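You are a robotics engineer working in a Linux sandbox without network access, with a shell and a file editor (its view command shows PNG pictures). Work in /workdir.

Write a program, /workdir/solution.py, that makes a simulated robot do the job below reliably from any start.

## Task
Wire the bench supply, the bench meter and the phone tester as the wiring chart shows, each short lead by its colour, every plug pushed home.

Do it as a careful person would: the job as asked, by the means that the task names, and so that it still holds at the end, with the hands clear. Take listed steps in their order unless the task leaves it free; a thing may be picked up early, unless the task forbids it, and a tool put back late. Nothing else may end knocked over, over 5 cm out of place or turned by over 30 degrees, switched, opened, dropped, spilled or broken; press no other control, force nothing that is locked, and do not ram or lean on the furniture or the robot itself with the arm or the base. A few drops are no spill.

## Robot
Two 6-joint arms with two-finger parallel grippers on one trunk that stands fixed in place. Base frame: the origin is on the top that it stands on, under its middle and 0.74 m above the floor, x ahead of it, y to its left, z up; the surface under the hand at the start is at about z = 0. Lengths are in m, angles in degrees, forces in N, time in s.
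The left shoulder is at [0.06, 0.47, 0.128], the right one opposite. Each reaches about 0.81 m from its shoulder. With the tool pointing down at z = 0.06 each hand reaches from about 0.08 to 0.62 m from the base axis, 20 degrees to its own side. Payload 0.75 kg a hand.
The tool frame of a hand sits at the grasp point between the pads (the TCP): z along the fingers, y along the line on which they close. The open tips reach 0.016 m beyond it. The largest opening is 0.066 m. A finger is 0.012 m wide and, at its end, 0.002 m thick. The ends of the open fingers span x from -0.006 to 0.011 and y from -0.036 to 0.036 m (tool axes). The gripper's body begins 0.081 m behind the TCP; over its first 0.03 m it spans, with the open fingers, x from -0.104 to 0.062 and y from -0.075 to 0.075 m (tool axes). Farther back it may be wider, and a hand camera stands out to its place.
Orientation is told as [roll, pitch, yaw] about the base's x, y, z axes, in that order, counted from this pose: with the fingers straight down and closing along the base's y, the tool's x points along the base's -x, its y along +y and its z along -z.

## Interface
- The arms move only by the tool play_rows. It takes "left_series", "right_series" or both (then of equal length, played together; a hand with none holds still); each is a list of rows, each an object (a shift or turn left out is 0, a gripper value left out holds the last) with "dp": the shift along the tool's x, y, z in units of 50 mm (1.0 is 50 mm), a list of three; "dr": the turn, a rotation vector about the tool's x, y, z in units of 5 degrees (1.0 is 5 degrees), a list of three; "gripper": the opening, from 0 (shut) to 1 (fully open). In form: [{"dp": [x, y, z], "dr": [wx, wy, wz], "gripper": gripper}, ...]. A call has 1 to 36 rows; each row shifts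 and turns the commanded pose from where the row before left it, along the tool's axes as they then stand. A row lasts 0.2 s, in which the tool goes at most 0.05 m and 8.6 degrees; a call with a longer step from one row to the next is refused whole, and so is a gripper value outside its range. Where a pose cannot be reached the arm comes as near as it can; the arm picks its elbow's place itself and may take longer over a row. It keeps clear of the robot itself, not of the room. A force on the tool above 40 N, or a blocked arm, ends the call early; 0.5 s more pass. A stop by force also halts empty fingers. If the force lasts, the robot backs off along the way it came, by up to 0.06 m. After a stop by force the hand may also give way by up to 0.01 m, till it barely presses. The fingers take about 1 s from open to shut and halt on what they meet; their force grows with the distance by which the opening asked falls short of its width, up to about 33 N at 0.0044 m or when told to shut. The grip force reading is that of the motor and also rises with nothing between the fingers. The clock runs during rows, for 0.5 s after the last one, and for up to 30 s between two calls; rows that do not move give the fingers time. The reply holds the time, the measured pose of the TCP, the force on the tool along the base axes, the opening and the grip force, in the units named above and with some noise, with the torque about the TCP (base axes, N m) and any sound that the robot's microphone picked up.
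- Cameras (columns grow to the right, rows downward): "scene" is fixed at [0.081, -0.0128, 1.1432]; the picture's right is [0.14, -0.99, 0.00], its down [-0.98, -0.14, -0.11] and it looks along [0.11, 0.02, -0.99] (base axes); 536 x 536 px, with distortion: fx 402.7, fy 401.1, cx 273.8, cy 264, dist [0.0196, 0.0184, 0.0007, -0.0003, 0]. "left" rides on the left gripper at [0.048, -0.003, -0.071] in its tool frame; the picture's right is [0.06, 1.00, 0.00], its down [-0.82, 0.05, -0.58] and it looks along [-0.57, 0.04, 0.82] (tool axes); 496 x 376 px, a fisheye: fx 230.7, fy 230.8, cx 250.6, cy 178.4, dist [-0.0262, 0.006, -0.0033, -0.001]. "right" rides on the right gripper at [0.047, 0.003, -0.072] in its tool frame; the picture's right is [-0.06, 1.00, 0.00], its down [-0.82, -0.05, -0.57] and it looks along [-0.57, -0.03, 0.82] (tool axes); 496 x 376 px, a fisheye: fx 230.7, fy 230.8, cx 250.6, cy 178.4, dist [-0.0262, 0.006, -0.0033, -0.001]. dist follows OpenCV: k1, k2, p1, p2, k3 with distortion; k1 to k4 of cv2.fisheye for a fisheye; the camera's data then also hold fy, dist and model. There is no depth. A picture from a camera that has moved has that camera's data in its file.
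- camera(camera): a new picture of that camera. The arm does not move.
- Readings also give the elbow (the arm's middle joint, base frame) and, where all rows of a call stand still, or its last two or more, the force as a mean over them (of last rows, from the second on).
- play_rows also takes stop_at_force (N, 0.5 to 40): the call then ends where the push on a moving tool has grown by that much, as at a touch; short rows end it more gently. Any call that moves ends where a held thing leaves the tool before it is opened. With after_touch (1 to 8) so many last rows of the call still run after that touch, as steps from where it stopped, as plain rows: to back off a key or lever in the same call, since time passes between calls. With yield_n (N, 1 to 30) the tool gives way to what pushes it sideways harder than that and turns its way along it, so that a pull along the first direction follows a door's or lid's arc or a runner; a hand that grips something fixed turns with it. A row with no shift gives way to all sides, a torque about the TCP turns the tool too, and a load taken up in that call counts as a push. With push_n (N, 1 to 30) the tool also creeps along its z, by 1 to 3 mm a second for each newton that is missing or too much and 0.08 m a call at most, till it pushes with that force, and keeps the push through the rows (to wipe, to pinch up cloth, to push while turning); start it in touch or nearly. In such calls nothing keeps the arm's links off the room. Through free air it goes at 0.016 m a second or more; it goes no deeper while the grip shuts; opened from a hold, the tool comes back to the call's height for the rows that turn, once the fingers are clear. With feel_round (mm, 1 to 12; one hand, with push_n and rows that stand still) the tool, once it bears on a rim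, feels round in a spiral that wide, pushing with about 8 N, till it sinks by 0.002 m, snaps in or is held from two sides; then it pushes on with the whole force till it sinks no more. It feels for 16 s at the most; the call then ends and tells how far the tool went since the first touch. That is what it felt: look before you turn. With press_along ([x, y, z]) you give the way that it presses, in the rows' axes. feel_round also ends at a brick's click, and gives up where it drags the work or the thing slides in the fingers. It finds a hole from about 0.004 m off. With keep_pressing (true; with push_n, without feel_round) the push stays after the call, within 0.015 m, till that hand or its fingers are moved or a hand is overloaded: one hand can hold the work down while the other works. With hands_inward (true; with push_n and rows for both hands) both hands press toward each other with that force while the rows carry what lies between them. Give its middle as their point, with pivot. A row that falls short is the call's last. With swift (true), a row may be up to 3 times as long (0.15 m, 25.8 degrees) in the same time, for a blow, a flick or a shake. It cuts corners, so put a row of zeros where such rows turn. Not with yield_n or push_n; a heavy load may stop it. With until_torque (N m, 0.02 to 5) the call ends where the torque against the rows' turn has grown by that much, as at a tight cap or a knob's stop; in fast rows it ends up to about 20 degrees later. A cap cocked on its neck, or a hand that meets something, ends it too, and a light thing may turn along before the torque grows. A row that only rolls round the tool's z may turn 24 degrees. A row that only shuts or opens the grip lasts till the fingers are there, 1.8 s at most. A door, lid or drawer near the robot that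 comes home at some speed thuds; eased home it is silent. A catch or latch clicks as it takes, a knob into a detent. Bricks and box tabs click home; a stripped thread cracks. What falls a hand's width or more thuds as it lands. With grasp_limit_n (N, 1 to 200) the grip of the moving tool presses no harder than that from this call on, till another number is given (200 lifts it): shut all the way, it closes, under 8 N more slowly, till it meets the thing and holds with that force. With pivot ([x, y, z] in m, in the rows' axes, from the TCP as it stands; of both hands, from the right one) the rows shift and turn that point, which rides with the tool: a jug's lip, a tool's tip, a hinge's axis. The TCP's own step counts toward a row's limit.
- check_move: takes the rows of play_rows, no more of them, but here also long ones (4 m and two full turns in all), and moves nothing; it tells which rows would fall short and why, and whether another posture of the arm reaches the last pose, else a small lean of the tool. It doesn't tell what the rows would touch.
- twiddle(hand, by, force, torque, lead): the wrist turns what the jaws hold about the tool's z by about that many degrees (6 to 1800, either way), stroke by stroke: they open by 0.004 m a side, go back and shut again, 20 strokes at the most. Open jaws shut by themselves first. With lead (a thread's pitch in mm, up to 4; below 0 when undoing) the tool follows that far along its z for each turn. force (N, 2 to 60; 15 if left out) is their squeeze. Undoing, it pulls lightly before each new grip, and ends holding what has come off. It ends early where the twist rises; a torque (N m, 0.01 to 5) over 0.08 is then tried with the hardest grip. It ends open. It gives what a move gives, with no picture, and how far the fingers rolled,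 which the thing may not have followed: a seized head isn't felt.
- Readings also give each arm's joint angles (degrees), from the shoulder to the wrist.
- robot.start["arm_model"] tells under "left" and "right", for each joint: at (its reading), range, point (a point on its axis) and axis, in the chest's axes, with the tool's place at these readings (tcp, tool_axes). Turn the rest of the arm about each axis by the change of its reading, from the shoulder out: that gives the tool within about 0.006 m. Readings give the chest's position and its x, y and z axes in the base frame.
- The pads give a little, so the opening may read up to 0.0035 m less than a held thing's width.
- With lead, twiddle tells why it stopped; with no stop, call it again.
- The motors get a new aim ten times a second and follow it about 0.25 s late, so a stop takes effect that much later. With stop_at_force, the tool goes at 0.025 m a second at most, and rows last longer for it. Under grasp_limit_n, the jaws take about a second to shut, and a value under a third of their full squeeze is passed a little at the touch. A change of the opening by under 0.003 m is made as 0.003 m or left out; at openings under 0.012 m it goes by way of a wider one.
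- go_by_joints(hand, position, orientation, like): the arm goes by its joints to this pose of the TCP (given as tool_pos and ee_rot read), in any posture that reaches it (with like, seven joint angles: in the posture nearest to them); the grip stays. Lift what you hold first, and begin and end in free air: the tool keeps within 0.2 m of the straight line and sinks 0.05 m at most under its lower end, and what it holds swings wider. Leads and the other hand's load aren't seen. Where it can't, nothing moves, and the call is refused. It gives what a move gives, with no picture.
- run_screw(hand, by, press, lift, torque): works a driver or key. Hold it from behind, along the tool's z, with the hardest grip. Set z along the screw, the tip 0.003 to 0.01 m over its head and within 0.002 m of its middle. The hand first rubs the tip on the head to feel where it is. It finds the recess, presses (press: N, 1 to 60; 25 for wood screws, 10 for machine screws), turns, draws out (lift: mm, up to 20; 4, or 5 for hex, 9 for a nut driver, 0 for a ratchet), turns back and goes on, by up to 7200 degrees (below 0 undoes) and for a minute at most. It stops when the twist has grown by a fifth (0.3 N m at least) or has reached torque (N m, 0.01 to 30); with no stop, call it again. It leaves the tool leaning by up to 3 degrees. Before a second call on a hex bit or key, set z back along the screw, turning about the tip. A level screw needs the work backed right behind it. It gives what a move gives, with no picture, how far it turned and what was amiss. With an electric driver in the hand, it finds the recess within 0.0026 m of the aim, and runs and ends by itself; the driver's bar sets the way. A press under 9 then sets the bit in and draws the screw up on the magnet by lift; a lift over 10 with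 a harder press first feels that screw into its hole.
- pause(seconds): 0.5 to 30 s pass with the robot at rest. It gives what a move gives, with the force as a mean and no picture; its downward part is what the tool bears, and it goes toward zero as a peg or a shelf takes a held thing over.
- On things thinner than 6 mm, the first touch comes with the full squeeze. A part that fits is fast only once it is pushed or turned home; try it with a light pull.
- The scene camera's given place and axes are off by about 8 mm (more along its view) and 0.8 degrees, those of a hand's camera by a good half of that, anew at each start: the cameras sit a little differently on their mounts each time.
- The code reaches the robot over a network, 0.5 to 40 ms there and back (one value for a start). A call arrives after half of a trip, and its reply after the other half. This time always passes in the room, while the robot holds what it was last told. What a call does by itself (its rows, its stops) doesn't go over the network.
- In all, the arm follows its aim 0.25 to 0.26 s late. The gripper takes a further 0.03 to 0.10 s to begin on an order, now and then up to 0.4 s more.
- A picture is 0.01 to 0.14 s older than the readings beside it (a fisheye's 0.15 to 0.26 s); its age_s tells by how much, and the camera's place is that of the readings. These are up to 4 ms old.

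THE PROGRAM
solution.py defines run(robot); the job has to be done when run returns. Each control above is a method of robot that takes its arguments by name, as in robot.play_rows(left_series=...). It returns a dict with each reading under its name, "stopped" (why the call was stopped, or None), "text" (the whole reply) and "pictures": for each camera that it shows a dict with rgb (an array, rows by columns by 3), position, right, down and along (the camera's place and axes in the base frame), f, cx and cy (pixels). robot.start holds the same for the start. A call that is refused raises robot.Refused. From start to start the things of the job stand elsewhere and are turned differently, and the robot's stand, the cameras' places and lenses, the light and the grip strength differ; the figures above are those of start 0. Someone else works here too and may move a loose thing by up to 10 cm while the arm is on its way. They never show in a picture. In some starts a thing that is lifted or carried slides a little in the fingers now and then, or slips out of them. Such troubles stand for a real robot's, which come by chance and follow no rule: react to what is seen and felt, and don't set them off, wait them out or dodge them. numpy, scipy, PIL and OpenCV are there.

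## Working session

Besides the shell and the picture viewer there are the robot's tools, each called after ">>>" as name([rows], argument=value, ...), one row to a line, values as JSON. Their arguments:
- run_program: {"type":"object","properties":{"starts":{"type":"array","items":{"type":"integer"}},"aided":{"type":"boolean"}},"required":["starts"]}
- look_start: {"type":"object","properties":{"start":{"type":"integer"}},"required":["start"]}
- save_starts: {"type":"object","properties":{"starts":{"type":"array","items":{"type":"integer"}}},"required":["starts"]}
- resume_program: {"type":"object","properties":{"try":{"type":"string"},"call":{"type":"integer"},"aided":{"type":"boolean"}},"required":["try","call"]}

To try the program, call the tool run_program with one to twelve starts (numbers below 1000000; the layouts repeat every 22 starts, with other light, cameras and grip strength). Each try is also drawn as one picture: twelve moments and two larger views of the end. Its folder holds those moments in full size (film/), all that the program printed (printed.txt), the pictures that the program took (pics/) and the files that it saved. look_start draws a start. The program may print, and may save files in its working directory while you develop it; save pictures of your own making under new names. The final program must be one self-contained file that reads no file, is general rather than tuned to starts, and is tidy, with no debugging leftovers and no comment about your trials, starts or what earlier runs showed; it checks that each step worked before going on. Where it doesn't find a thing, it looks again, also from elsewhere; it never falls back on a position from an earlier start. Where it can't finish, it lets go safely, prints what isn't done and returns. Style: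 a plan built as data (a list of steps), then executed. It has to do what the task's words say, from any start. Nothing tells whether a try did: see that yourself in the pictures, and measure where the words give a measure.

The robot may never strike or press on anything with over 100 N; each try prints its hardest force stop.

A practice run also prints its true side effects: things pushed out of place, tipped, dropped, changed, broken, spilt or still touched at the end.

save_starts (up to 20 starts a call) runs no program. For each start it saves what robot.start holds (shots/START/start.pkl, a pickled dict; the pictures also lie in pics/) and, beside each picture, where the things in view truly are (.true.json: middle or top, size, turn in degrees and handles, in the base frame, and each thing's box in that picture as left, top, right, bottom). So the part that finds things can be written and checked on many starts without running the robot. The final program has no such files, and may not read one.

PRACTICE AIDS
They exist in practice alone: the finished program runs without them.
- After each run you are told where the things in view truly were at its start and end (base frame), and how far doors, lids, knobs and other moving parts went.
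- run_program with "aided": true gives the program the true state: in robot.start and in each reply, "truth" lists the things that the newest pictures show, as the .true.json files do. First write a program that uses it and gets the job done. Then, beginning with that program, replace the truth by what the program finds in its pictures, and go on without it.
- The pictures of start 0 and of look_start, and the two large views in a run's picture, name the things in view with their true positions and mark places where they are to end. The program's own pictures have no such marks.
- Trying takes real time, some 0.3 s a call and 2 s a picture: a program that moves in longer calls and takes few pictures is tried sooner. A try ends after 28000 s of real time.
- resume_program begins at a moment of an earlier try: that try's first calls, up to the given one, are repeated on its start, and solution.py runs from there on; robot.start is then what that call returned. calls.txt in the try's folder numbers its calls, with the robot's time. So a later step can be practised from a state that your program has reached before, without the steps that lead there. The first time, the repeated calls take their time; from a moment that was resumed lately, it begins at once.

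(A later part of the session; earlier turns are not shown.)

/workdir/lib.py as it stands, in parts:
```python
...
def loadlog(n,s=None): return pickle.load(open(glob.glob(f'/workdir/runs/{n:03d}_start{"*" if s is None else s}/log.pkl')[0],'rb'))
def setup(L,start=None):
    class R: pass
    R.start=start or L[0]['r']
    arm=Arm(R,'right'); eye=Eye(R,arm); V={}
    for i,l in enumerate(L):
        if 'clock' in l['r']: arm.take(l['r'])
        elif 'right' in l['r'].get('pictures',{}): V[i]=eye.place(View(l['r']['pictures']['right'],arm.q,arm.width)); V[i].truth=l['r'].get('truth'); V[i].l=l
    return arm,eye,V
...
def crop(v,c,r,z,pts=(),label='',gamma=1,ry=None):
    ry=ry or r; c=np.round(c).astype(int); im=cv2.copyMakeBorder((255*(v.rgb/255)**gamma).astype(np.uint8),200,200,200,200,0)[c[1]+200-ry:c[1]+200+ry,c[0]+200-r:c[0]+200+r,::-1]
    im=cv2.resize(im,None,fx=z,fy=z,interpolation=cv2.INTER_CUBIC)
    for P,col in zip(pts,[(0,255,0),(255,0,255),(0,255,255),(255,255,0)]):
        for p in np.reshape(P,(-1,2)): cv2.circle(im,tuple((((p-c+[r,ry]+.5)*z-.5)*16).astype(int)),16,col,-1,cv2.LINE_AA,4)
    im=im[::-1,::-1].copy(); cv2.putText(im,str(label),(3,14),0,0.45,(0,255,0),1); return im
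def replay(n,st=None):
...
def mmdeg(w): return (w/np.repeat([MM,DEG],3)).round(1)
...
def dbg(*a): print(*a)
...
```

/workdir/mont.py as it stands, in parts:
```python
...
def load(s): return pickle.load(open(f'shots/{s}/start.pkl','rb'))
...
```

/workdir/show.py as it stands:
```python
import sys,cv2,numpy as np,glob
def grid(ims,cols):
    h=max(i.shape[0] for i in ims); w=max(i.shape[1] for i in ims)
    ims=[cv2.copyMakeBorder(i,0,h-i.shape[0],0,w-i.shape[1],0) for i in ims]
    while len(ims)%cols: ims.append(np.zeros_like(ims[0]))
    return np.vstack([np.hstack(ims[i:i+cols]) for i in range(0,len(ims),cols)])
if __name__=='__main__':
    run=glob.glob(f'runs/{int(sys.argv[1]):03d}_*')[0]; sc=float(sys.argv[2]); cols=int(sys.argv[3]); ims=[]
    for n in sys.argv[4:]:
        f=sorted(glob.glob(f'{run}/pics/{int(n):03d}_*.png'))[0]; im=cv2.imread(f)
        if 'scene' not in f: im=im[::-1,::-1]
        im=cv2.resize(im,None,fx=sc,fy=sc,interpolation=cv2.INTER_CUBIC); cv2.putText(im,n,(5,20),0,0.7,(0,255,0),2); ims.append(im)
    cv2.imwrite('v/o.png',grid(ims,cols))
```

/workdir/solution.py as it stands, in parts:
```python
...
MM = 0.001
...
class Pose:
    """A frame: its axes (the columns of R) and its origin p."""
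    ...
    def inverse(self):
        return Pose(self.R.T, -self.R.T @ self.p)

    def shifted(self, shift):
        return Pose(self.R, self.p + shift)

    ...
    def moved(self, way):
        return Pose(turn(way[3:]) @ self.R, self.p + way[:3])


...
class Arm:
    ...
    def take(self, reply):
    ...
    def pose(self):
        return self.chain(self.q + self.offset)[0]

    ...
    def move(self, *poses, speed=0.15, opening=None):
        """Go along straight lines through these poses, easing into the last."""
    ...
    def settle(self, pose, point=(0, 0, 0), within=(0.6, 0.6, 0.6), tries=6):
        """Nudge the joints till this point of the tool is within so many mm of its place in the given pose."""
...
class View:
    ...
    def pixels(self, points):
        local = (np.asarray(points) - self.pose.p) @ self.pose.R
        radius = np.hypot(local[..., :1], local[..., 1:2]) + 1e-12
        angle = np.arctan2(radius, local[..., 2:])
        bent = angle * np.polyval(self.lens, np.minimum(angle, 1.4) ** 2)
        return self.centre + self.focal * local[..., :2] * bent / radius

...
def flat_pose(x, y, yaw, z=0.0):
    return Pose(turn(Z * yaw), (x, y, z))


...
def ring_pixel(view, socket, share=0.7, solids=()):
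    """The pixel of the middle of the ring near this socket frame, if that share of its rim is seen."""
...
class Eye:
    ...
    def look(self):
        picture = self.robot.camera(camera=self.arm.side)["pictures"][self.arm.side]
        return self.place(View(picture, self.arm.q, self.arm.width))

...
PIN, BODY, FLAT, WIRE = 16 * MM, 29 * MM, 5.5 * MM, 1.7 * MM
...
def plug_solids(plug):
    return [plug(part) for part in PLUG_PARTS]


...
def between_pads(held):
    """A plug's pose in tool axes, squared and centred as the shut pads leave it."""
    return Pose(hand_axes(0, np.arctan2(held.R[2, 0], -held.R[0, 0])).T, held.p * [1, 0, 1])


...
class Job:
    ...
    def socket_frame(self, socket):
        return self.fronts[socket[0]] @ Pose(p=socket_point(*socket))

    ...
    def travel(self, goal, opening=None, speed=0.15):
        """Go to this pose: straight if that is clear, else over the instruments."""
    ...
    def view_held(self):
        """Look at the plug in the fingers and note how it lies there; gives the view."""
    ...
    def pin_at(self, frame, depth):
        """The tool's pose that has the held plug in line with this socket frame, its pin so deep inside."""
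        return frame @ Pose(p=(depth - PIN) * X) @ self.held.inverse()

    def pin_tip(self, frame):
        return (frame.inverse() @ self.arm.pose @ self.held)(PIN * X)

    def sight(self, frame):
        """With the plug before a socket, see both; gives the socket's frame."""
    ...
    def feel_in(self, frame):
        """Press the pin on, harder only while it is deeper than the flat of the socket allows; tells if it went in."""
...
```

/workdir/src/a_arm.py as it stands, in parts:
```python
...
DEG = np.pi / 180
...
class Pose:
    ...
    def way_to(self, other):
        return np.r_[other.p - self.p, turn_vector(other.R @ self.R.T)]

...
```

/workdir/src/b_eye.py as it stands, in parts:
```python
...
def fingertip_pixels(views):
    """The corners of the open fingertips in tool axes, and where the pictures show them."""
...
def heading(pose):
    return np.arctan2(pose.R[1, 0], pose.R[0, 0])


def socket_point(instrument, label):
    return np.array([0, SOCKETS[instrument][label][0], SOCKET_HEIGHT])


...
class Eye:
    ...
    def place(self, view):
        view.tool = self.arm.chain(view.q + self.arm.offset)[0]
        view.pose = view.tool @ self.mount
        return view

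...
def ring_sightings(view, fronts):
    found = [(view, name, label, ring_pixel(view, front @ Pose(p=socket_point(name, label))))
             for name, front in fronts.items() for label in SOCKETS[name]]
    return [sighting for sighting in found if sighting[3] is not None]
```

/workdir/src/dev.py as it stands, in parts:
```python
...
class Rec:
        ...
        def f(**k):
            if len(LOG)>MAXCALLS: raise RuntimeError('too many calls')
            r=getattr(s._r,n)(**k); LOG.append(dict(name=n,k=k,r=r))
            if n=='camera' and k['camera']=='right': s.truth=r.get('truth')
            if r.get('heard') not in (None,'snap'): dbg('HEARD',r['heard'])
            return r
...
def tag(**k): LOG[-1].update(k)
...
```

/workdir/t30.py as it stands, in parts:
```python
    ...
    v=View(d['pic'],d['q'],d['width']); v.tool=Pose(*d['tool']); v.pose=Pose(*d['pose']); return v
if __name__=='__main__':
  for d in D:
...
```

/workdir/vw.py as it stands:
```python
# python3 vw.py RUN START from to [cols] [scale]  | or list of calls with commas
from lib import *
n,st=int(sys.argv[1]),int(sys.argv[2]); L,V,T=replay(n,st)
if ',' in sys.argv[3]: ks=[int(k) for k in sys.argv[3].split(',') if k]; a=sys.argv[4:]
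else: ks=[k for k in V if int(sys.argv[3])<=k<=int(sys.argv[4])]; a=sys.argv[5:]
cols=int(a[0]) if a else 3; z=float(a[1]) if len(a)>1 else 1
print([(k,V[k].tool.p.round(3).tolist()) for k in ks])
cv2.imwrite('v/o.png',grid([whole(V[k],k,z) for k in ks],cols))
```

View /workdir/v/o.png

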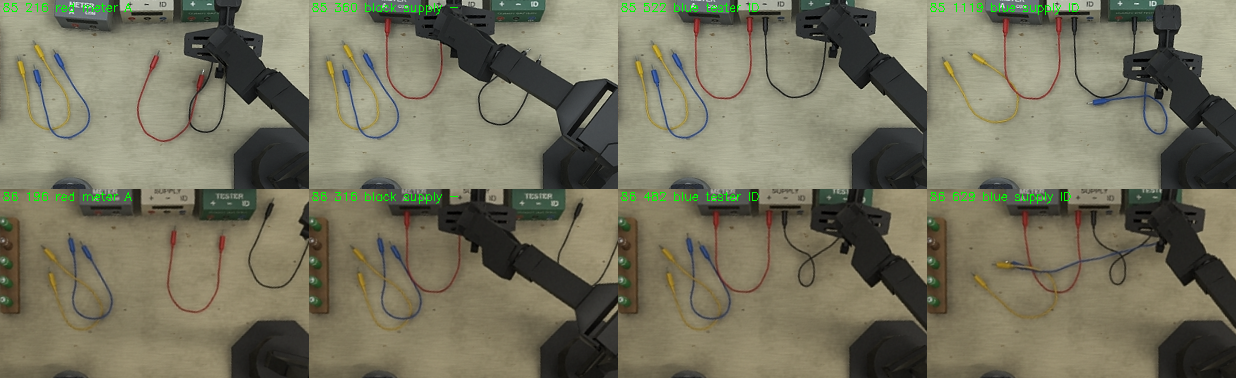

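```bash
cd /workdir && head -3 runs/015_start85/out.txt | cut -c1-300; awk '$1>=556 && $1<=790' runs/015_start85/out.txt | cut -c1-130
```

```text
1 == finding the instruments, and so all wiring
38 survey 12 44 0.38 [0. -0.48 0.1 3.44 -2.71 -2.15] {'tester': (([0.4131, -0.2977, 0.]), (0.9)), 'supply': (([0.4107, -0.1638, 0.]), (0.9)), 'meter': (([0.392 , -0.0228, 0.]), (-4.1))}
39 == ()
556 held 0.94 [-0.3 -0.3 0.1 -0. -0.4 -0.7]
556 ring [1.6 -0.8 0.]
565 settled [-2.2 0.4 0.2]
570 touch [0.2 0.4 -0.1]
571 try 3 [0.2 0.5 -0.2]
572 try 6 [0.2 0.5 -0.1]
580 settled [-1.4 0.1 0.1]
585 touch [0.1 0.3 -0.1]
586 try 3 [0.1 0.4 -0.2]
587 try 6 [0.2 0.4 -0.1]
589 held 0.91 [-0.3 -0.3 1.3 0.3 -5.3 -0.6]
589 TROUBLE the socket is not where it was
594 == blue plug home in tester ID
597 front tester [468.8 -296.5] 1.3
597 in socket ('tester', 'ID') 0.0 [0. 0. 0. 0. 0. 0.]
600 search blue [([0.258, 0.005], 88)]
603 wire blue 37 [19, 20]
606 search blue [([0.258, 0.006], 88), ([0.323, -0.344], -26)]
609 wire blue 39 []
609 pull blue 27 96 False
612 spot blue [0.258 0.005] 88 to [0.23 0.018] 80
619 grasp [-0.5 -0.9 -0.3 0.5 -0.4 0.1]
620 width 0.0011
629 search blue [([0.212, 0.0], 100), ([0.242, -0.255], -70)]
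632 wire blue 39 []
635 wire blue 39 []
641 examine blue 2 0.86 [242. -256.2 5.6 -1.5 1.1 -70.]
641 grips 0 20.6
641 grips 1 20.6
641 grips 2 20.6
641 grips 3 20.6
641 pull blue 5 16 False
644 spot blue [0.242 -0.255] -70 to [0.218 -0.258] -80
649 grasp [0.1 -0.8 0. 0.8 -0.4 -0.2]
650 width 0.0019
659 search blue [([0.219, -0.014], 85), ([0.216, -0.259], -82)]
662 wire blue 39 []
665 wire blue 39 []
671 examine blue 2 1.0 [215.9 -260.1 5.3 2.3 -0.6 -82.2]
671 grips 0 0.0
676 grasp [0.2 -1. -0.4 0.7 -0.3 -0.1]
679 held 0.94 [-0. -0.3 -0.1 0.3 0.3 -0.5]
682 held 0.94 [-0.1 -0.3 0.9 0.7 -3.6 -0.7]
682 ring [1.6 -0.8 0.]
691 settled [-2.8 0.3 -0.5]
696 touch [0.7 0.4 -0.3]
697 try 3 [0.8 0.4 -0.3]
698 try 6 [0.9 0.5 -0.3]
706 settled [-1.9 0.2 0.4]
711 touch [-0.5 0.5 -0.1]
712 try 3 [-0.8 0.4 0.1]
713 try 6 [-0.9 0.5 0.1]
715 held 0.84 [-0.5 -0.2 2.2 0.1 -8.7 -0.3]
715 TROUBLE the blue plug has slid in the fingers
720 == blue plug home in tester ID
723 front tester [469. -296.7] 1.3
723 in socket ('tester', 'ID') 0.0 [0. 0. 0. 0. 0. 0.]
726 search blue [([0.23, -0.187], 88)]
729 wire blue 39 []
732 search blue [([0.23, -0.186], 89), ([0.32, -0.339], -14)]
735 wire blue 39 []
741 examine blue 2 0.97 [319.6 -339.4 6.3 4.7 1.4 -13.5]
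741 grips 0 0.0
750 grasp [-0.2 -0.5 0. 0.9 0.6 0.1]
753 held 0.94 [0.6 -0.2 0.9 0.2 -3.5 -0.1]
756 held 0.86 [0.6 -0.5 1.3 1.2 -4.9 -0.6]
756 ring [1.3 -0.4 0.]
765 settled [-2. 0.1 0.]
770 touch [-1.5 -0.2 -1.3]
771 try 3 [-1.5 -0.3 -1.3]
772 try 6 [-0.9 -0. -0.4]
780 settled [-0.4 0.6 0.7]
785 touch [0.5 0.2 0.7]
786 try 3 [0.6 0.2 0.9]
787 try 6 [0.7 0.3 0.8]
789 held 0.83 [0.4 -0.3 2. 0.9 -7.8 -0.]
789 TROUBLE the blue plug has slid in the fingers
```

```bash
cd /workdir && grep -h survey runs/015_*/out.txt | cut -c1-70; grep -E "== |ring|touch|front|TROUBLE|snap" runs/015_start85/out.txt | awk '$1<530 || $1>1110' | cut -c1-100 | sed 's/plug home in //' | tail -n +8| tr '\n' ';' | cut -c1-5000; python3 vw.py 15 85 556,589,682,715 2 1.3
```

```text
38 survey 12 42 0.19 [0. -0.12 0.17 0.29 -0.32 3.1] {'tester': (([0.40
38 survey 12 40 0.25 [0. -0.63 0.59 3.04 -0.06 0.96] {'tester': (([0.4
38 survey 12 44 0.25 [0. -0.22 0.23 1.33 1.56 0.6] {'tester': (([0.398
38 survey 12 52 0.33 [0. -0.52 0.42 0.87 -0.56 -2.99] {'tester': (([0.
38 survey 12 41 0.17 [-0. 0.05 0.11 0.65 -1.42 -4.73] {'tester': (([0.
59 survey 19 56 0.17 [0. 0.32 -0.4 -1.18 1.15 1.88] {'tester': (([0.40
41 survey 13 50 0.15 [0. -0.23 0.47 1.4 0.27 -1.7] {'supply': (([0.400
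38 survey 12 49 0.17 [-0. 0.04 -0.1 0.13 -2.01 -2.52] {'tester': (([0.
38 survey 12 44 0.22 [0. -0.16 0.27 0.26 -0.6 1.44] {'tester': (([0.39
38 survey 12 44 0.38 [0. -0.48 0.1 3.44 -2.71 -2.15] {'tester': (([0.4
38 survey 12 42 0.2 [-0. 0.46 -0.33 -2.14 0.08 2.42] {'tester': (([0.3
41 survey 13 48 0.18 [-0. 0.63 -0.34 -3.58 0.52 1.94] {'supply': (([0.
246 ring [-2. -0.4 0.];253 touch [3.3 -0.1 0.2];267 push 13.1 2.0 [13.5 -6.8 0.5 -0.3 -0. 0.2] [-14. -7. -1.] snap;274 front meter [461.2 -32.4] -2.2;275 == red supply +;278 front supply [465.5 -162.5] 1.1;328 ring [0.7 -0.4 0.];336 touch [1.9 -0. 0.1];350 push 18.8 2.0 [0.7 0.3 0.6 -0. -0.1 1.7] [-20. -4. -6.] snap;359 front supply [466.3 -162.4] 0.8;360 == black supply -;363 front supply [466.5 -162.2] 0.8;389 ring [0.2 -0.8 0.];392 touch [1.5 0.2 0.4];406 push 16.3 0.0 [-1.1 -0.8 1.4 0.2 -0.1 1.2] [-22. -6. -5.] snap;413 front supply [466.6 -162.3] 1.2;414 == black tester -;417 front tester [468. -296.2] 1.2;445 ring [1.2 -0.4 0.];445 TROUBLE the plug lies badly in the fingers;450 == black tester -;453 front tester [468.5 -296.1] 1.1;478 ring [0.5 -0.8 0.];490 touch [-0.4 0.4 0.2];501 touch [1.1 0.2 0.4];514 push 15.6 0.0 [-1.4 -0.5 3. 0.2 -0.1 1.2] [-19. -1. -3.] snap;521 front tester [468.9 -296.6] 1.2;522 == blue tester ID;525 front tester [468.9 -296.4] 1.2;1114 TROUBLE the blue plug has slid in the fingers;1119 == blue supply ID;1122 front supply [466.6 -162.7] 1.1;1190 ring [2.4 0.1 0.];1198 touch [0.4 0.1 -0.3];1211 touch [0.3 0. -0.6];1215 ring [-1.3 -0.3 0.];1229 touch [0.7 0.1 1.1];1244 touch [0.9 0.1 0.4];1248 ring [-0.3 -0.3 0.];1262 touch [-1.5 1.3 -1.7];1277 touch [-1.5 1.3 -1.4];1281 ring [0.2 0.3 0.];1290 touch [-1.9 2.4 -1.3];1305 touch [-0.5 1. -2.1];1309 TROUBLE the blue plug has slid in the fingers;1314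 == blue supply ID;1317 front supply [466.7 -162.3] 1.2;1351 ring [0.6 -0.8 0.];1365 touch [0.8 -0.1 0.1];1380 touch [1.2 0.4 0.5];1411 front supply [466.4 -162.7] 1.3;1453 ring [1.1 0. 0.];1467 touch [0.3 0. 0.2];1482 touch [1.4 -0.3 -0.3];1486 ring [-0.7 -0.2 0.];1500 touch [1.6 -0.1 1.2];1515 touch [-0.3 2.1 4.6];1519 ring [0.1 0.2 0.];1533 touch [0.5 0.5 -0.4];1548 touch [-0.2 0.3 -0.9];1552 ring [0.4 -0. 0.];1566 touch [-0.3 0.5 -0.4];1581 touch [0. 0.6 -0.1];1585 ring [-0.1 -0. 0.];1599 touch [1.3 -0.2 0.9];1614 touch [0.3 -0.7 0.6];1618 ring [0.5 -0.1 0.];1632 touch [-1.4 0.8 8.];1647 touch [0.9 -0.1 1.7];1651 ring [-1. 0.2 0.];1665 touch [-0.4 0.5 -2.2];1680 touch [-0.5 1. -2.];1684 ring [0.3 -0.2 0.];1698 touch [-0.6 -0.4 8.1];1700 Traceback (most recent call last): File "solution.py", line 1435, in run try: REC.append(Rec(ro;
[(556, [0.365, -0.335, 0.047]), (589, [0.371, -0.337, 0.046]), (682, [0.366, -0.335, 0.045]), (715, [0.372, -0.336, 0.046])]
```

View /workdir/v/o.png

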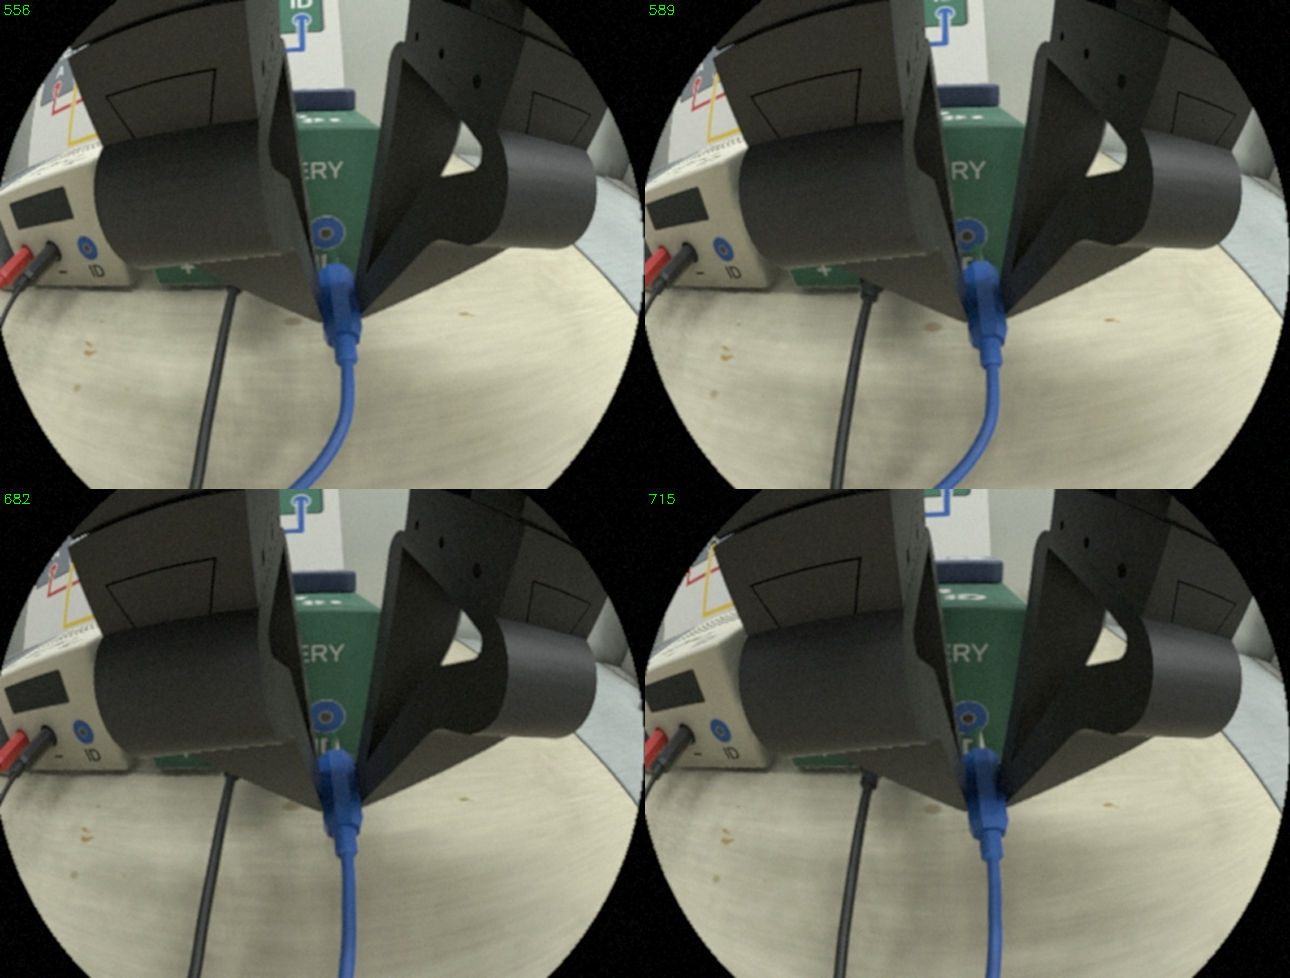

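```bash
cd /workdir && cat lib.py | head -40; ls runs/015_start85 | head; sed -n '680,684p' runs/015_start85/calls.txt | cut -c1-200; cat > src/resume.py <<'E'

def restore(robot,folder,call):
    L=pickle.load(open(f'/workdir/runs/{folder}/log.pkl','rb'))[:call+1]
    r=Rec(robot); REC.append(r); r.start=L[0]['r']; j=Job(r)
    c=[l for l in L if 'cal' in l][-1]
    j.arm.offset=c['cal'][0]; j.eye.mount=j.eye.given_mount.moved(c['cal'][1]); j.fronts={n:flat_pose(*v) for n,v in c['cal'][2].items()}; j.plugged=set(c['plugged'])
    j.arm.take(r.pause(seconds=0.5)); j.arm.command=j.arm.read_pose
    p=[l for l in L if 'plug' in l]
    if 9*MM<j.arm.width<11.5*MM:
        col,R,q=p[-1]['plug']; j.held_colour=col; j.held=j.gripped=j.arm.pose.inverse()@Pose(R,q); j.gripped=between_pads(j.gripped)
    return j
E
cat > src/exp1.py <<'E'

def _run(r):
    j=restore(r._r,'015_start85',682); REC.pop(0); a=j.arm
    socket=('tester','ID'); frame=j.socket_frame(socket)
    def shot(name):
        try: v=j.view_held()
        except Trouble as t: dbg('T',t); v=j.eye.look()
        px=ring_pixel(v,frame,0.3,plug_solids(v.tool@j.held))
        tip=v.pixels((v.tool@j.held)(PIN*X))
        tag(marks=(px,tip))
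        dbg(name,(j.pin_tip(frame)/MM).round(1),'ring px',px,'tip px',tip,[(u['centre'],u.get('tilt')) for u in a.robot.truth if u['name'] in('blue test plug','phone tester')])
    j.travel(j.pin_at(frame,-0.03).shifted(Z*0.03),speed=0.08)
    a.move(j.pin_at(frame,-0.018),speed=0.05)
    frame=j.sight(frame); shot('far')
    a.robot.pause(seconds=20); shot('waited')
    for aside,up in [(0,0),(0,-1.5),(0,1.5)]:
        aim,tip=frame@Pose(p=(0,aside*MM,(up+0.2)*MM)),j.held(PIN*X)
        a.move(j.pin_at(aim,-2.5*MM),speed=0.025)
        a.settle(j.pin_at(aim,-1.5*MM),tip,(0.9,0.35,0.35),8); shot('settled')
        a.settle(j.pin_at(aim,2*MM),tip,(1.2,0.4,0.4),5); shot('touch')
        ok=j.feel_in(frame); shot('felt %s'%ok)
        a.move(j.pin_at(frame,-0.014),speed=0.04); shot('back')
E
cat src/[a-z]_*.py src/dev.py src/resume.py src/exp1.py > solution.py
```

```text
import glob,pickle,time,sys
for _f in sorted(glob.glob('/workdir/src/[a-z]_*.py')): exec(compile(open(_f).read(),_f,'exec'))
np.set_printoptions(suppress=True,linewidth=200)
from show import grid
def loadlog(n,s=None): return pickle.load(open(glob.glob(f'/workdir/runs/{n:03d}_start{"*" if s is None else s}/log.pkl')[0],'rb'))
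def setup(L,start=None):
    class R: pass
    R.start=start or L[0]['r']
    arm=Arm(R,'right'); eye=Eye(R,arm); V={}
    for i,l in enumerate(L):
        if 'clock' in l['r']: arm.take(l['r'])
        elif 'right' in l['r'].get('pictures',{}): V[i]=eye.place(View(l['r']['pictures']['right'],arm.q,arm.width)); V[i].truth=l['r'].get('truth'); V[i].l=l
    return arm,eye,V
def usecal(st,arm,eye,V):
    o,m,F=pickle.load(open('/workdir/cal.pkl','rb'))[st]; arm.offset=o; eye.mount=eye.given_mount.moved(m)
    for v in V.values(): eye.place(v)
    return {n:flat_pose(*f) for n,f in F.items()}
def crop(v,c,r,z,pts=(),label='',gamma=1,ry=None):
    ry=ry or r; c=np.round(c).astype(int); im=cv2.copyMakeBorder((255*(v.rgb/255)**gamma).astype(np.uint8),200,200,200,200,0)[c[1]+200-ry:c[1]+200+ry,c[0]+200-r:c[0]+200+r,::-1]
    im=cv2.resize(im,None,fx=z,fy=z,interpolation=cv2.INTER_CUBIC)
    for P,col in zip(pts,[(0,255,0),(255,0,255),(0,255,255),(255,255,0)]):
        for p in np.reshape(P,(-1,2)): cv2.circle(im,tuple((((p-c+[r,ry]+.5)*z-.5)*16).astype(int)),16,col,-1,cv2.LINE_AA,4)
    im=im[::-1,::-1].copy(); cv2.putText(im,str(label),(3,14),0,0.45,(0,255,0),1); return im
def replay(n,st=None):
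    L=loadlog(n,st); arm,eye,V=setup(L); o,m,_=next(l['cal'] for l in L if 'cal' in l); arm.offset=o; eye.mount=eye.given_mount.moved(m); F={}; P=set()
    for i,l in enumerate(L):
        if 'cal' in l: F={k:flat_pose(*f) for k,f in l['cal'][2].items()}; P=l['plugged']
        if i in V:
            v=eye.place(V[i]); v.fronts=F; v.plugged=P
            if 'plug' in l: v.colour=l['plug'][0]; v.plug=Pose(*l['plug'][1:])
    lines=[l.strip() for l in open(glob.glob(f'/workdir/runs/{n:03d}_start{"*" if st is None else st}/out.txt')[0])]
    return L,V,[(int(l.split()[0]),l) for l in lines if l[:1].isdigit()]
def mmdeg(w): return (w/np.repeat([MM,DEG],3)).round(1)
def whole(v,label='',z=1,pts=(),gamma=.8): return crop(v,(248,188),248,z,pts,label,gamma,188)
def dbg(*a): print(*a)
def dbg_plug(*a): return ''
calls.txt
film
film.png
log.pkl
out.txt
pics
printed.txt
solution.py
680 1094.0 s play_rows
681 1096.0 s play_rows
682 1096.0 s camera
683 1098.0 s play_rows
684 1099.2 s play_rows
```

>>> resume_program(try="015_start85", call=682, aided=true)

```text
start 85: the program ran to its end; ended at 1181 s after 77 calls; force stops 0; side effects: ct blue lead b is still touched; picture: runs/016_start85/film.png
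truly, at the start (base frame, m): short yellow lead middle [0.21, -0.003, 0.003]; yellow test plug middle [0.327, 0.021, 0.006], turned -105.0 degrees; yellow test plug middle [0.298, -0.087, 0.006], turned -108.0 degrees; short blue lead middle [0.203, -0.06, 0.003]; blue test plug middle [0.317, -0.021, 0.006], turned -99.0 degrees; blue test plug middle [0.3, -0.132, 0.006], turned -99.0 degrees; short red lead middle [0.197, -0.195, 0.003]; red test plug middle [0.317, -0.187, 0.006], turned -114.0 degrees; red test plug middle [0.272, -0.29, 0.006], turned -114.0 degrees; short black lead middle [0.211, -0.281, 0.003]; black test plug middle [0.326, -0.244, 0.006], turned -100.0 degrees; black test plug middle [0.307, -0.355, 0.006], turned -100.0 degrees; teal sleeve middle [0.326, 0.485, 0.027], turned -78.0 degrees; black cell shell middle [0.221, 0.48, 0.018], turned -82.0 degrees; steel cradle middle [0.326, 0.37, 0.012], turned -90.0 degrees; orange button middle [0.211, 0.37, 0.006], turned -90.0 degrees
truly, at the end (base frame, m): short yellow lead middle [0.234, 0.021, 0.003]; yellow test plug middle [0.305, 0.12, 0.006], turned -61.0 degrees; yellow test plug middle [0.325, 0.052, 0.006], turned -33.0 degrees; short blue lead middle [0.263, -0.317, 0.014]; blue test plug middle [0.223, -0.198, 0.006], turned -154.0 degrees; blue test plug middle [0.371, -0.341, 0.03], turned 91.0 degrees; short red lead middle [0.29, -0.075, 0.016]; red test plug middle [0.393, -0.017, 0.032], turned -94.0 degrees; red test plug middle [0.395, -0.136, 0.032], turned -90.0 degrees; short black lead middle [0.292, -0.237, 0.015]; black test plug middle [0.395, -0.171, 0.032], turned -90.0 degrees; black test plug middle [0.395, -0.305, 0.032], turned -90.0 degrees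; phone tester middle [0.462, -0.305, 0.047], turned -90.0 degrees; bench supply middle [0.462, -0.171, 0.04], turned -90.0 degrees; teal sleeve middle [0.326, 0.485, 0.027], turned -78.0 degrees; wiring chart middle [0.617, -0.159, 0.14], turned -91.0 degrees
```

```bash
cd /workdir && cut -c1-230 runs/016_start85/out.txt | sed 's/(\[0.22[^)]*)//; s/ring px/R/;s/tip px/T/' | grep -v " try " | cut -c1-150; cat > mk2.py <<'E'
from lib import *
L=loadlog(int(sys.argv[1])); ims=[]
class V: pass
for i,l in enumerate(L):
    if 'marks' in l:
        v=V(); v.rgb=l['r']['pictures']['right']['rgb'].astype(np.float32); px,tip=l['marks']
        im=crop(v,tip,22,6,[[] if px is None else px,tip],'',0.7,24)[::-1,::-1].copy(); cv2.putText(im,str(i),(3,14),0,.5,(0,255,0),1); ims.append(im)
cv2.imwrite('v/o.png',grid(ims,5))
E
python3 mk2.py 16
```

```text
6 held 0.87 [-0.4 -0.3 -0.1 0.1 0.3 -0.8] ('err', ([5.5, 7.4, 2.4]), -180, -1)
6 ring [2.3 -0.8 0.]
7 held 0.89 [-0.4 -0.2 -0. 0.3 0.1 -0.7] ('err', ([5.5, 7.4, 2.4]), -180, -1)
7 far [-20.6 -0.3 -0.1] R [243.97896092 208.94252444] T [240.47654104 187.36162114] [, ([0.364, -0.342, 0.029], 91), ([0.462, -0.305, 0.047], 0)]
9 held 0.87 [-0.5 -0.2 -0.1 -0. 0.6 -0.6] ('err', ([7.5, 8.4, 5.4]), -180, -1)
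9 waited [-20.6 -0.2 -0.3] R None T [240.51191805 186.96939647] [, ([0.362, -0.343, 0.026], 90), ([0.462, -0.305, 0.047], 0)]
19 held 0.78 [-0.5 -0.3 0.9 0.2 -3.6 -0.5] ('err', ([5.3, 7.6, 2.7]), -180, -1)
19 settled [0.1 0.6 2.8] R [240.34520357 185.16074523] T [240.4083072 190.45281096] [, ([0.385, -0.341, 0.029], 97), ([0.462, -0.305, 0.047], 0)]
25 held 0.8 [-0.6 -0.3 2. 0.8 -7.8 -0.6] ('err', ([6.1, 7.4, 1.9]), -180, 0)
25 T the blue plug has slid in the fingers
26 touch [0.9 0.6 2.5] R [239.91560363 186.74620249] T [240.15351845 193.85709458] [, ([0.385, -0.341, 0.03], 95), ([0.462, -0.305, 0.047], 0)]
29 held 0.82 [-0.7 -0.3 1.8 0.8 -7.2 -0.6] ('err', ([6.1, 7.3, 2.]), -180, -1)
29 T the blue plug has slid in the fingers
30 felt False [0.9 0.6 2.2] R [239.98218966 186.70380508] T [240.09222164 193.35063343] [, ([0.385, -0.341, 0.03], 95), ([0.462, -0.305, 0.047], 0)]
32 held 0.9 [-0.7 -0.3 1.7 0.2 -6.7 -0.6] ('err', ([5.5, 7.1, 2.1]), -180, -2)
32 T the blue plug has slid in the fingers
33 back [-14.5 0.4 -0.8] R [242.56107955 211.31435322] T [240.21997518 192.8146058] [, ([0.37, -0.341, 0.029], 91), ([0.462, -0.305, 0.047], 0)]
43 held 0.84 [-0.8 -0.4 1.6 0.6 -6.4 -0.9] ('err', ([5.5, 7.5, 2.3]), -179, -3)
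43 T the blue plug has slid in the fingers
44 settled [-3.6 0.2 -2.5] R [240.96409486 199.53996698] T [239.87242678 192.59355614] [, ([0.381, -0.341, 0.027], 92), ([0.462, -0.305, 0.047], 0)]
50 held 0.85 [-1.1 -0.4 2.1 0.8 -8.5 -0.8] ('err', ([5.7, 7.6, 2.1]), -179, -2)
50 T the blue plug has slid in the fingers
51 touch [-3.4 0.4 -2.6] R [240.90861589 200.9290428] T [239.85957461 193.93615893] [, ([0.381, -0.341, 0.026], 94), ([0.462, -0.305, 0.047], 0)]
54 held 0.83 [-1.1 -0.3 2.2 0.5 -8.8 -0.7] ('err', ([5.8, 7.6, 2.2]), -179, -2)
54 T the blue plug has slid in the fingers
55 felt False [-3.3 0.4 -2.4] R [240.80220309 200.96619757] T [240.10388514 194.13856284] [, ([0.381, -0.341, 0.026], 94), ([0.462, -0.305, 0.047], 0)
57 held 0.89 [-1.1 -0.3 2. 0. -7.8 -0.7] ('err', ([6.4, 7.1, 2.1]), -180, -3)
57 T the blue plug has slid in the fingers
58 back [-13.7 0.3 -0.6] R [242.49914378 210.24200476] T [240.13170112 193.36516543] [, ([0.37, -0.341, 0.029], 92), ([0.462, -0.305, 0.047], 0)]
63 held 0.92 [-1.1 -0.3 2.2 0.6 -8.8 -0.7] ('err', ([5.9, 8. , 2.4]), -180, -2)
63 T the blue plug has slid in the fingers
64 settled [-2.2 0.1 2.2] R None T [239.94025117 194.09786134] [, ([0.382, -0.342, 0.031], 93), ([0.462, -0.305, 0.047], 0)]
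70 held 0.88 [-1.1 -0.3 2.2 0.9 -8.7 -0.6] ('err', ([5.6, 7.4, 2.3]), -180, -2)
70 T the blue plug has slid in the fingers
71 touch [0.5 0.8 1.7] R [239.88972026 188.48185688] T [240.01835641 194.00501403] [, ([0.385, -0.341, 0.03], 94), ([0.462, -0.305, 0.047], 0)]
74 held 0.83 [-1.1 -0.3 2.2 0.7 -8.8 -0.6] ('err', ([6.4, 7.5, 2.7]), -180, -2)
74 T the blue plug has slid in the fingers
75 felt False [1.3 0.9 2.] R None T [240.11861786 194.12071022] [, ([0.386, -0.341, 0.03], 94), ([0.462, -0.305, 0.047], 0)]
77 held 0.9 [-1.1 -0.2 2.1 0.2 -8.5 -0.5] ('err', ([5.9, 7.5, 2.3]), -180, -3)
77 T the blue plug has slid in the fingers
78 back [-13.2 0.8 0.9] R [241.41734904 208.32933658] T [240.31754989 193.82451426] [, ([0.371, -0.341, 0.03], 93), ([0.462, -0.305, 0.047], 0)]
78 END real s 93 cpu 2
```

View /workdir/v/o.png

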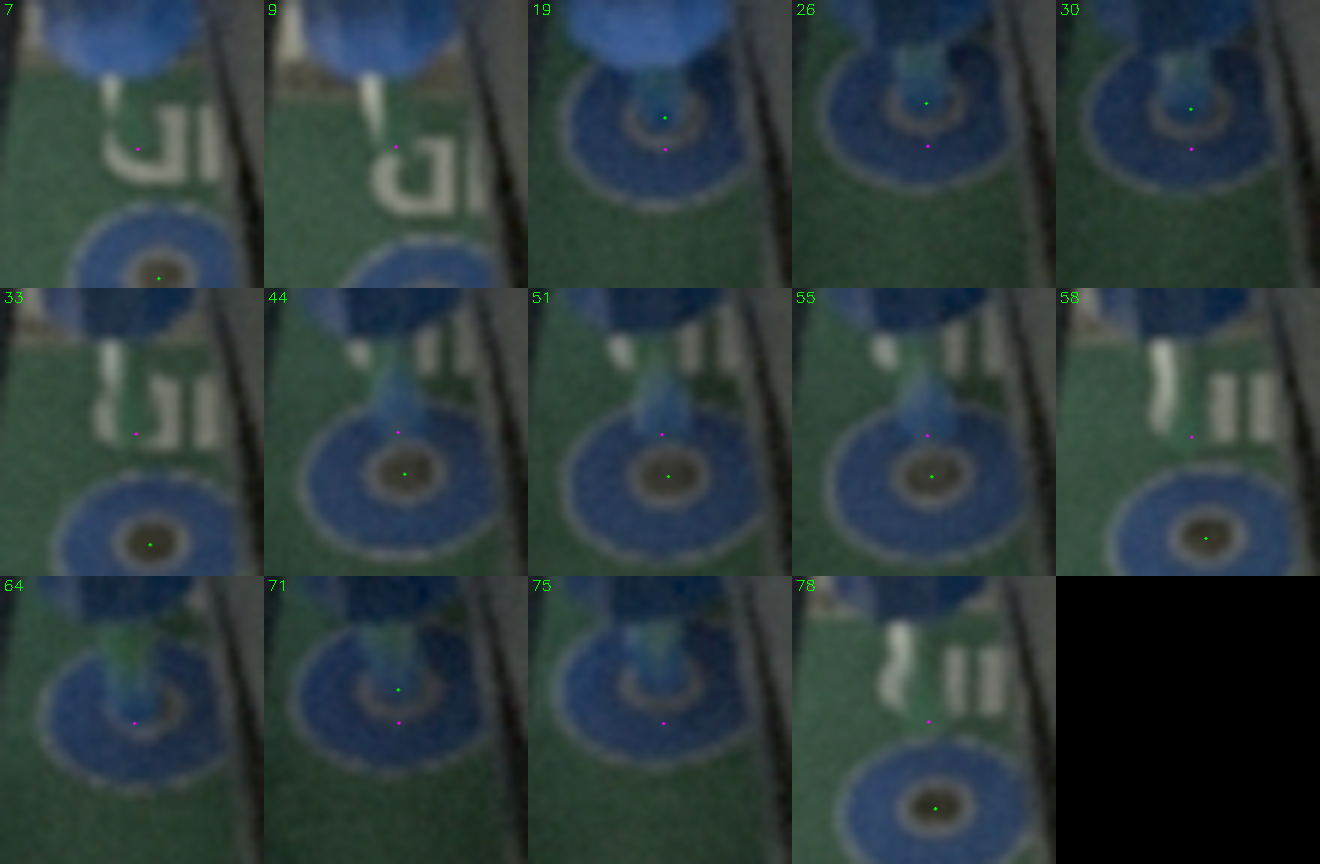

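```bash
cd /workdir && cat > calx.py <<'E'
from lib import *
import os
def survey_data(n,st):
    fn=f'/workdir/cache_s{n}_{st}.pkl'
    if not os.path.exists(fn):
        L=loadlog(n,st); k=next(i for i,l in enumerate(L) if 'cal' in l); pickle.dump(L[:k+1],open(fn,'wb'))
    L=pickle.load(open(fn,'rb')); arm,eye,V=setup(L); o,m,F=L[-1]['cal']; arm.offset=o; eye.mount=eye.given_mount.moved(m)
    views=[eye.place(v) for i,v in V.items() if i>0]; F={k:flat_pose(*f) for k,f in F.items()}
    S=[s for v in views for s in ring_sightings(v,F)]
    return L,arm,eye,views,F,S
if __name__=='__main__':
    L,arm,eye,views,F,S=survey_data(int(sys.argv[1]),int(sys.argv[2]))
    print(mmdeg(L[-1]['cal'][1]))
    for v in views:
        print(v.tool.p.round(3),(v.q/DEG).round(),' '.join(f"{n[0]}{l}{(v.pixels(F[n](socket_point(n,l)))-p).round(1)}" for w,n,l,p in S if w is v).replace('  ',' ').replace('[ ','['))
    print([(views[0].pixels(views[0].tool(c))-p).round(1) for c,p in fingertip_pixels(views)])
E
python3 calx.py 15 85; for s in 70 71 74 75 76 77 79 81 84 85 86 87; do echo -n "$s: "; grep snap runs/015_start$s/out.txt | tr -d '[' | awk '{printf "%s ",$7}'; echo; done; for s in 5 6 8 12 14 17; do echo -n "$s: "; grep snap runs/014_start$s/out.txt | tr -d '[' | awk '{printf "%s ",$7}'; echo; done
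```

```text
[-2.1  6.5 -1.6  0.1 -0.3 -0. ]
[ 0.279 -0.297  0.132] [ 41. -18. 128.  -7.  62.  44.] t+[0.1 -0. ] t-[0.2 0. ] tID[0.3 -0.1]
[ 0.275 -0.157  0.133] [ 58.   2. 107.  -9.  66.  62.] s+[0.5 0.4] s-[0.5 0.3] sID[0.4 0.2]
[ 0.272 -0.017  0.134] [67. 25. 74. -9. 77. 69.] mA[-0.1 -0. ] mCOM[-0.4 0.2]
[ 0.313 -0.037  0.077] [ 65.  26.  84. -18.  64.  74.] mA[0.3 0.1] mCOM[-0.2 0.1]
[0.307 0.012 0.117] [64. 29. 72. -6. 68. 97.] s+[-0.4 0.4] s-[-0.3 0.1] sID[-0.3 0.2] mA[-0.6 0.3] mCOM[-0.7 0.4]
[ 0.31  -0.081  0.066] [ 66.  18. 102. -32.  52.  56.] t+[-0. -0.3] sID[-0.2 0.1] mA[0.6 1.4] mCOM[0.5 1.4]
[ 0.331 -0.167  0.075] [ 55.   9. 111. -22.  53.  66.] s+[0.1 0.3] s-[0.3 0.1] sID[0.3 0.1]
[ 0.325 -0.214  0.11 ] [ 38.   2. 113.  10.  62.   5.] tID[0.3 0.3] s+[-0. 0.] s-[-0.2 -0.1] sID[-0.3 -0. ]
[ 0.331 -0.122  0.065] [ 63.  28.  86. -28.  80.  96.] t+[0.4 -0.9] s+[-0. -0.3] s-[-0. -0.5] sID[-0. -0.6] mA[0.5 0.2]
[ 0.335 -0.298  0.075] [ 39.  -6. 130. -20.  46.  51.] t+[-0.7 -0.2] t-[-0.3 -0.2] tID[0.3 -0.5] mCOM[-0.5 -0. ]
[ 0.327 -0.251  0.109] [ 39.  -5. 121.  -3.  55.  69.] t+[0.2 -0. ] t-[0.5 -0.1] tID[0.7 -0.5] s+[-0.3 -0. ] s-[-0.2 -0.1] mCOM[0.1 -0.3]
[ 0.337 -0.341  0.066] [ 34. -12. 142. -31.  32.  27.] t+[-0.8 -0.9] t-[-0.6 -0.7] tID[-0.1 -0.9]
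[array([-0.2,  0.7]), array([0.1, 0.8])]
70: -0.1 0. 0.3 0.7 -0.4 -0.7 0.2 0.1 
71: 1.3 0.2 1.4 2.2 0.8 0.3 1.3 0.2 
74: 0.3 0.7 0.6 0.6 -0.1 0.3 0.7 0.2 
75: 0.7 0.9 0.5 5. 3.9 1.1 1.5 0.3 
76: 0.7 -0.2 1.1 -0.2 1.4 0.5 0.2 0.3 
77: 0.3 0.2 0.4 2.4 3.6 0.6 0.6 -0.3 
79: 0.8 1. 0.6 2.5 1.8 0.4 0.2 0.4 
81: 0.4 1.2 1.9 2.8 4.1 0.8 1.1 1.2 
84: 0. 0.6 0.2 0.6 0.3 0.8 0.5 -1. 
85: 0.5 0.6 1.4 3. 
86: 0.3 -0.1 -0.1 -0.1 0.5 -0.2 0.2 -0.3 
87: 0.3 -0.3 -0.3 -0.3 -0.2 -0.2 -0.3 0.4 
5: -0.1 0.3 1.1 3. 5.7 2.1 4. 0.1 
6: 0.9 0.3 0.5 2.5 5.7 0.6 1.7 0.6 
8: 0.5 -0.1 0.6 0.4 -1.1 -0.6 -1. 0.6 
12: 0.3 0.3 0.3 1.1 2.1 -0.1 1.7 0.1 
14: 0.3 0.6 0.6 0.3 0.2 0.3 0.7 0.7 
17: 0.4 0.7 0.6 2.1 1.3 0.9 0.8 0.9 
```

```bash
cd /workdir && cat > caly.py <<'E'
from calx import *
from multiprocessing import Pool
RUNS=[(15,s) for s in (70,71,74,75,76,77,79,81,84,85,86,87)]+[(14,s) for s in (5,6,8,12,14,17)]
def extract(a):
    n,st=a
    L,arm,eye,views,F,S=survey_data(n,st); tips=fingertip_pixels(views)
    L,V,lines=replay(n,st); a2,e2,_=setup(L[:1]); Q={}; D={}; d=np.zeros(6); last=a2.q
    for i,l in enumerate(L):
        if 'clock' in l['r']:
            a2.take(l['r']); d=np.clip(d+(a2.q-last)/(0.3*DEG),-1,1); last=a2.q
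        Q[i]=a2.q; D[i]=d
    idx=[i for i in V if i>0][:len(views)]
    obs=[(idx[[v is w for v in views].index(True)],nm,lb,px) for w,nm,lb,px in S]
    snaps=[]; 
    for i,t in lines:
        if ' == ' in t: sock=tuple(t.split()[-2:])
        if ' ring ' in t: k=i
        if t.endswith('snap') and i-k<90: v=V[k]; snaps.append((sock,i+2,v.pose.inverse()(v.plug(PIN/2*X)),k))
    v0=views[0]; v0.rgb=v0.log=v0.l=None
    return dict(st=st,arm=(arm.rest,arm.axes,arm.points,arm.rest_tool.R,arm.rest_tool.p),gm=(eye.given_mount.R,eye.given_mount.p),x=np.r_[arm.offset,eye.given_mount.way_to(eye.mount)],F={k:(*f.p[:2],heading(f)) for k,f in F.items()},obs=obs,Q=Q,D=D,tips=tips,snaps=snaps,cam=(v0.focal,v0.centre,v0.lens))
if __name__=='__main__':
    with Pool(3) as p: R=p.map(extract,RUNS,1)
    pickle.dump(R,open('caly.pkl','wb'))
E
nproc; free -g | head -2; time python3 caly.py; python3 - <<'E'
import pickle,numpy as np
np.set_printoptions(suppress=True,linewidth=200,precision=4)
R=pickle.load(open('/workdir/caly.pkl','rb'))
for r in R[:2]: print(*r['arm'],sep='\n')
E
```

```text
2
               total        used        free      shared  buff/cache   available
Mem:               3           0           3           0           0           3
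[ 0.222  -0.2053  1.7258 -0.0005  1.6273  0.2196]
[[ 0.      0.      1.    ]
 [-0.2199  0.9755  0.    ]
 [-0.2199  0.9755  0.    ]
 [ 0.9743  0.2196  0.0502]
 [-0.2199  0.9755 -0.0006]
 [-0.006  -0.0019 -1.    ]]
[[ 0.0598 -0.4701  0.0801]
 [ 0.0598 -0.4701  0.1281]
 [ 0.057  -0.4707  0.434 ]
 [ 0.2519 -0.4269  0.444 ]
 [ 0.3493 -0.4049  0.449 ]
 [ 0.3487 -0.4051  0.3443]]
[[-1.     -0.0014 -0.0052]
 [-0.0014  1.     -0.0019]
 [ 0.0052 -0.0019 -1.    ]]
[ 0.3482 -0.4053  0.2493]
[ 0.2436 -0.2658  1.5338 -0.0021  1.8827  0.2421]
[[ 0.      0.      1.    ]
 [-0.2412  0.9705  0.    ]
 [-0.2412  0.9705  0.    ]
 [ 0.9263  0.2302  0.2983]
 [-0.2406  0.9706 -0.002 ]
 [-0.0082 -0.0041 -1.    ]]
[[ 0.0599 -0.4699  0.08  ]
 [ 0.0599 -0.4699  0.128 ]
 [ 0.0392 -0.4751  0.4331]
 [ 0.2244 -0.429   0.4928]
 [ 0.3171 -0.406   0.5226]
 [ 0.3162 -0.4064  0.4179]]
[[-1.     -0.0002 -0.0074]
 [-0.0001  1.     -0.0041]
 [ 0.0074 -0.0041 -1.    ]]
[ 0.3155 -0.4068  0.3229]
real	0m14.610s
user	0m21.231s
sys	0m6.751s
```

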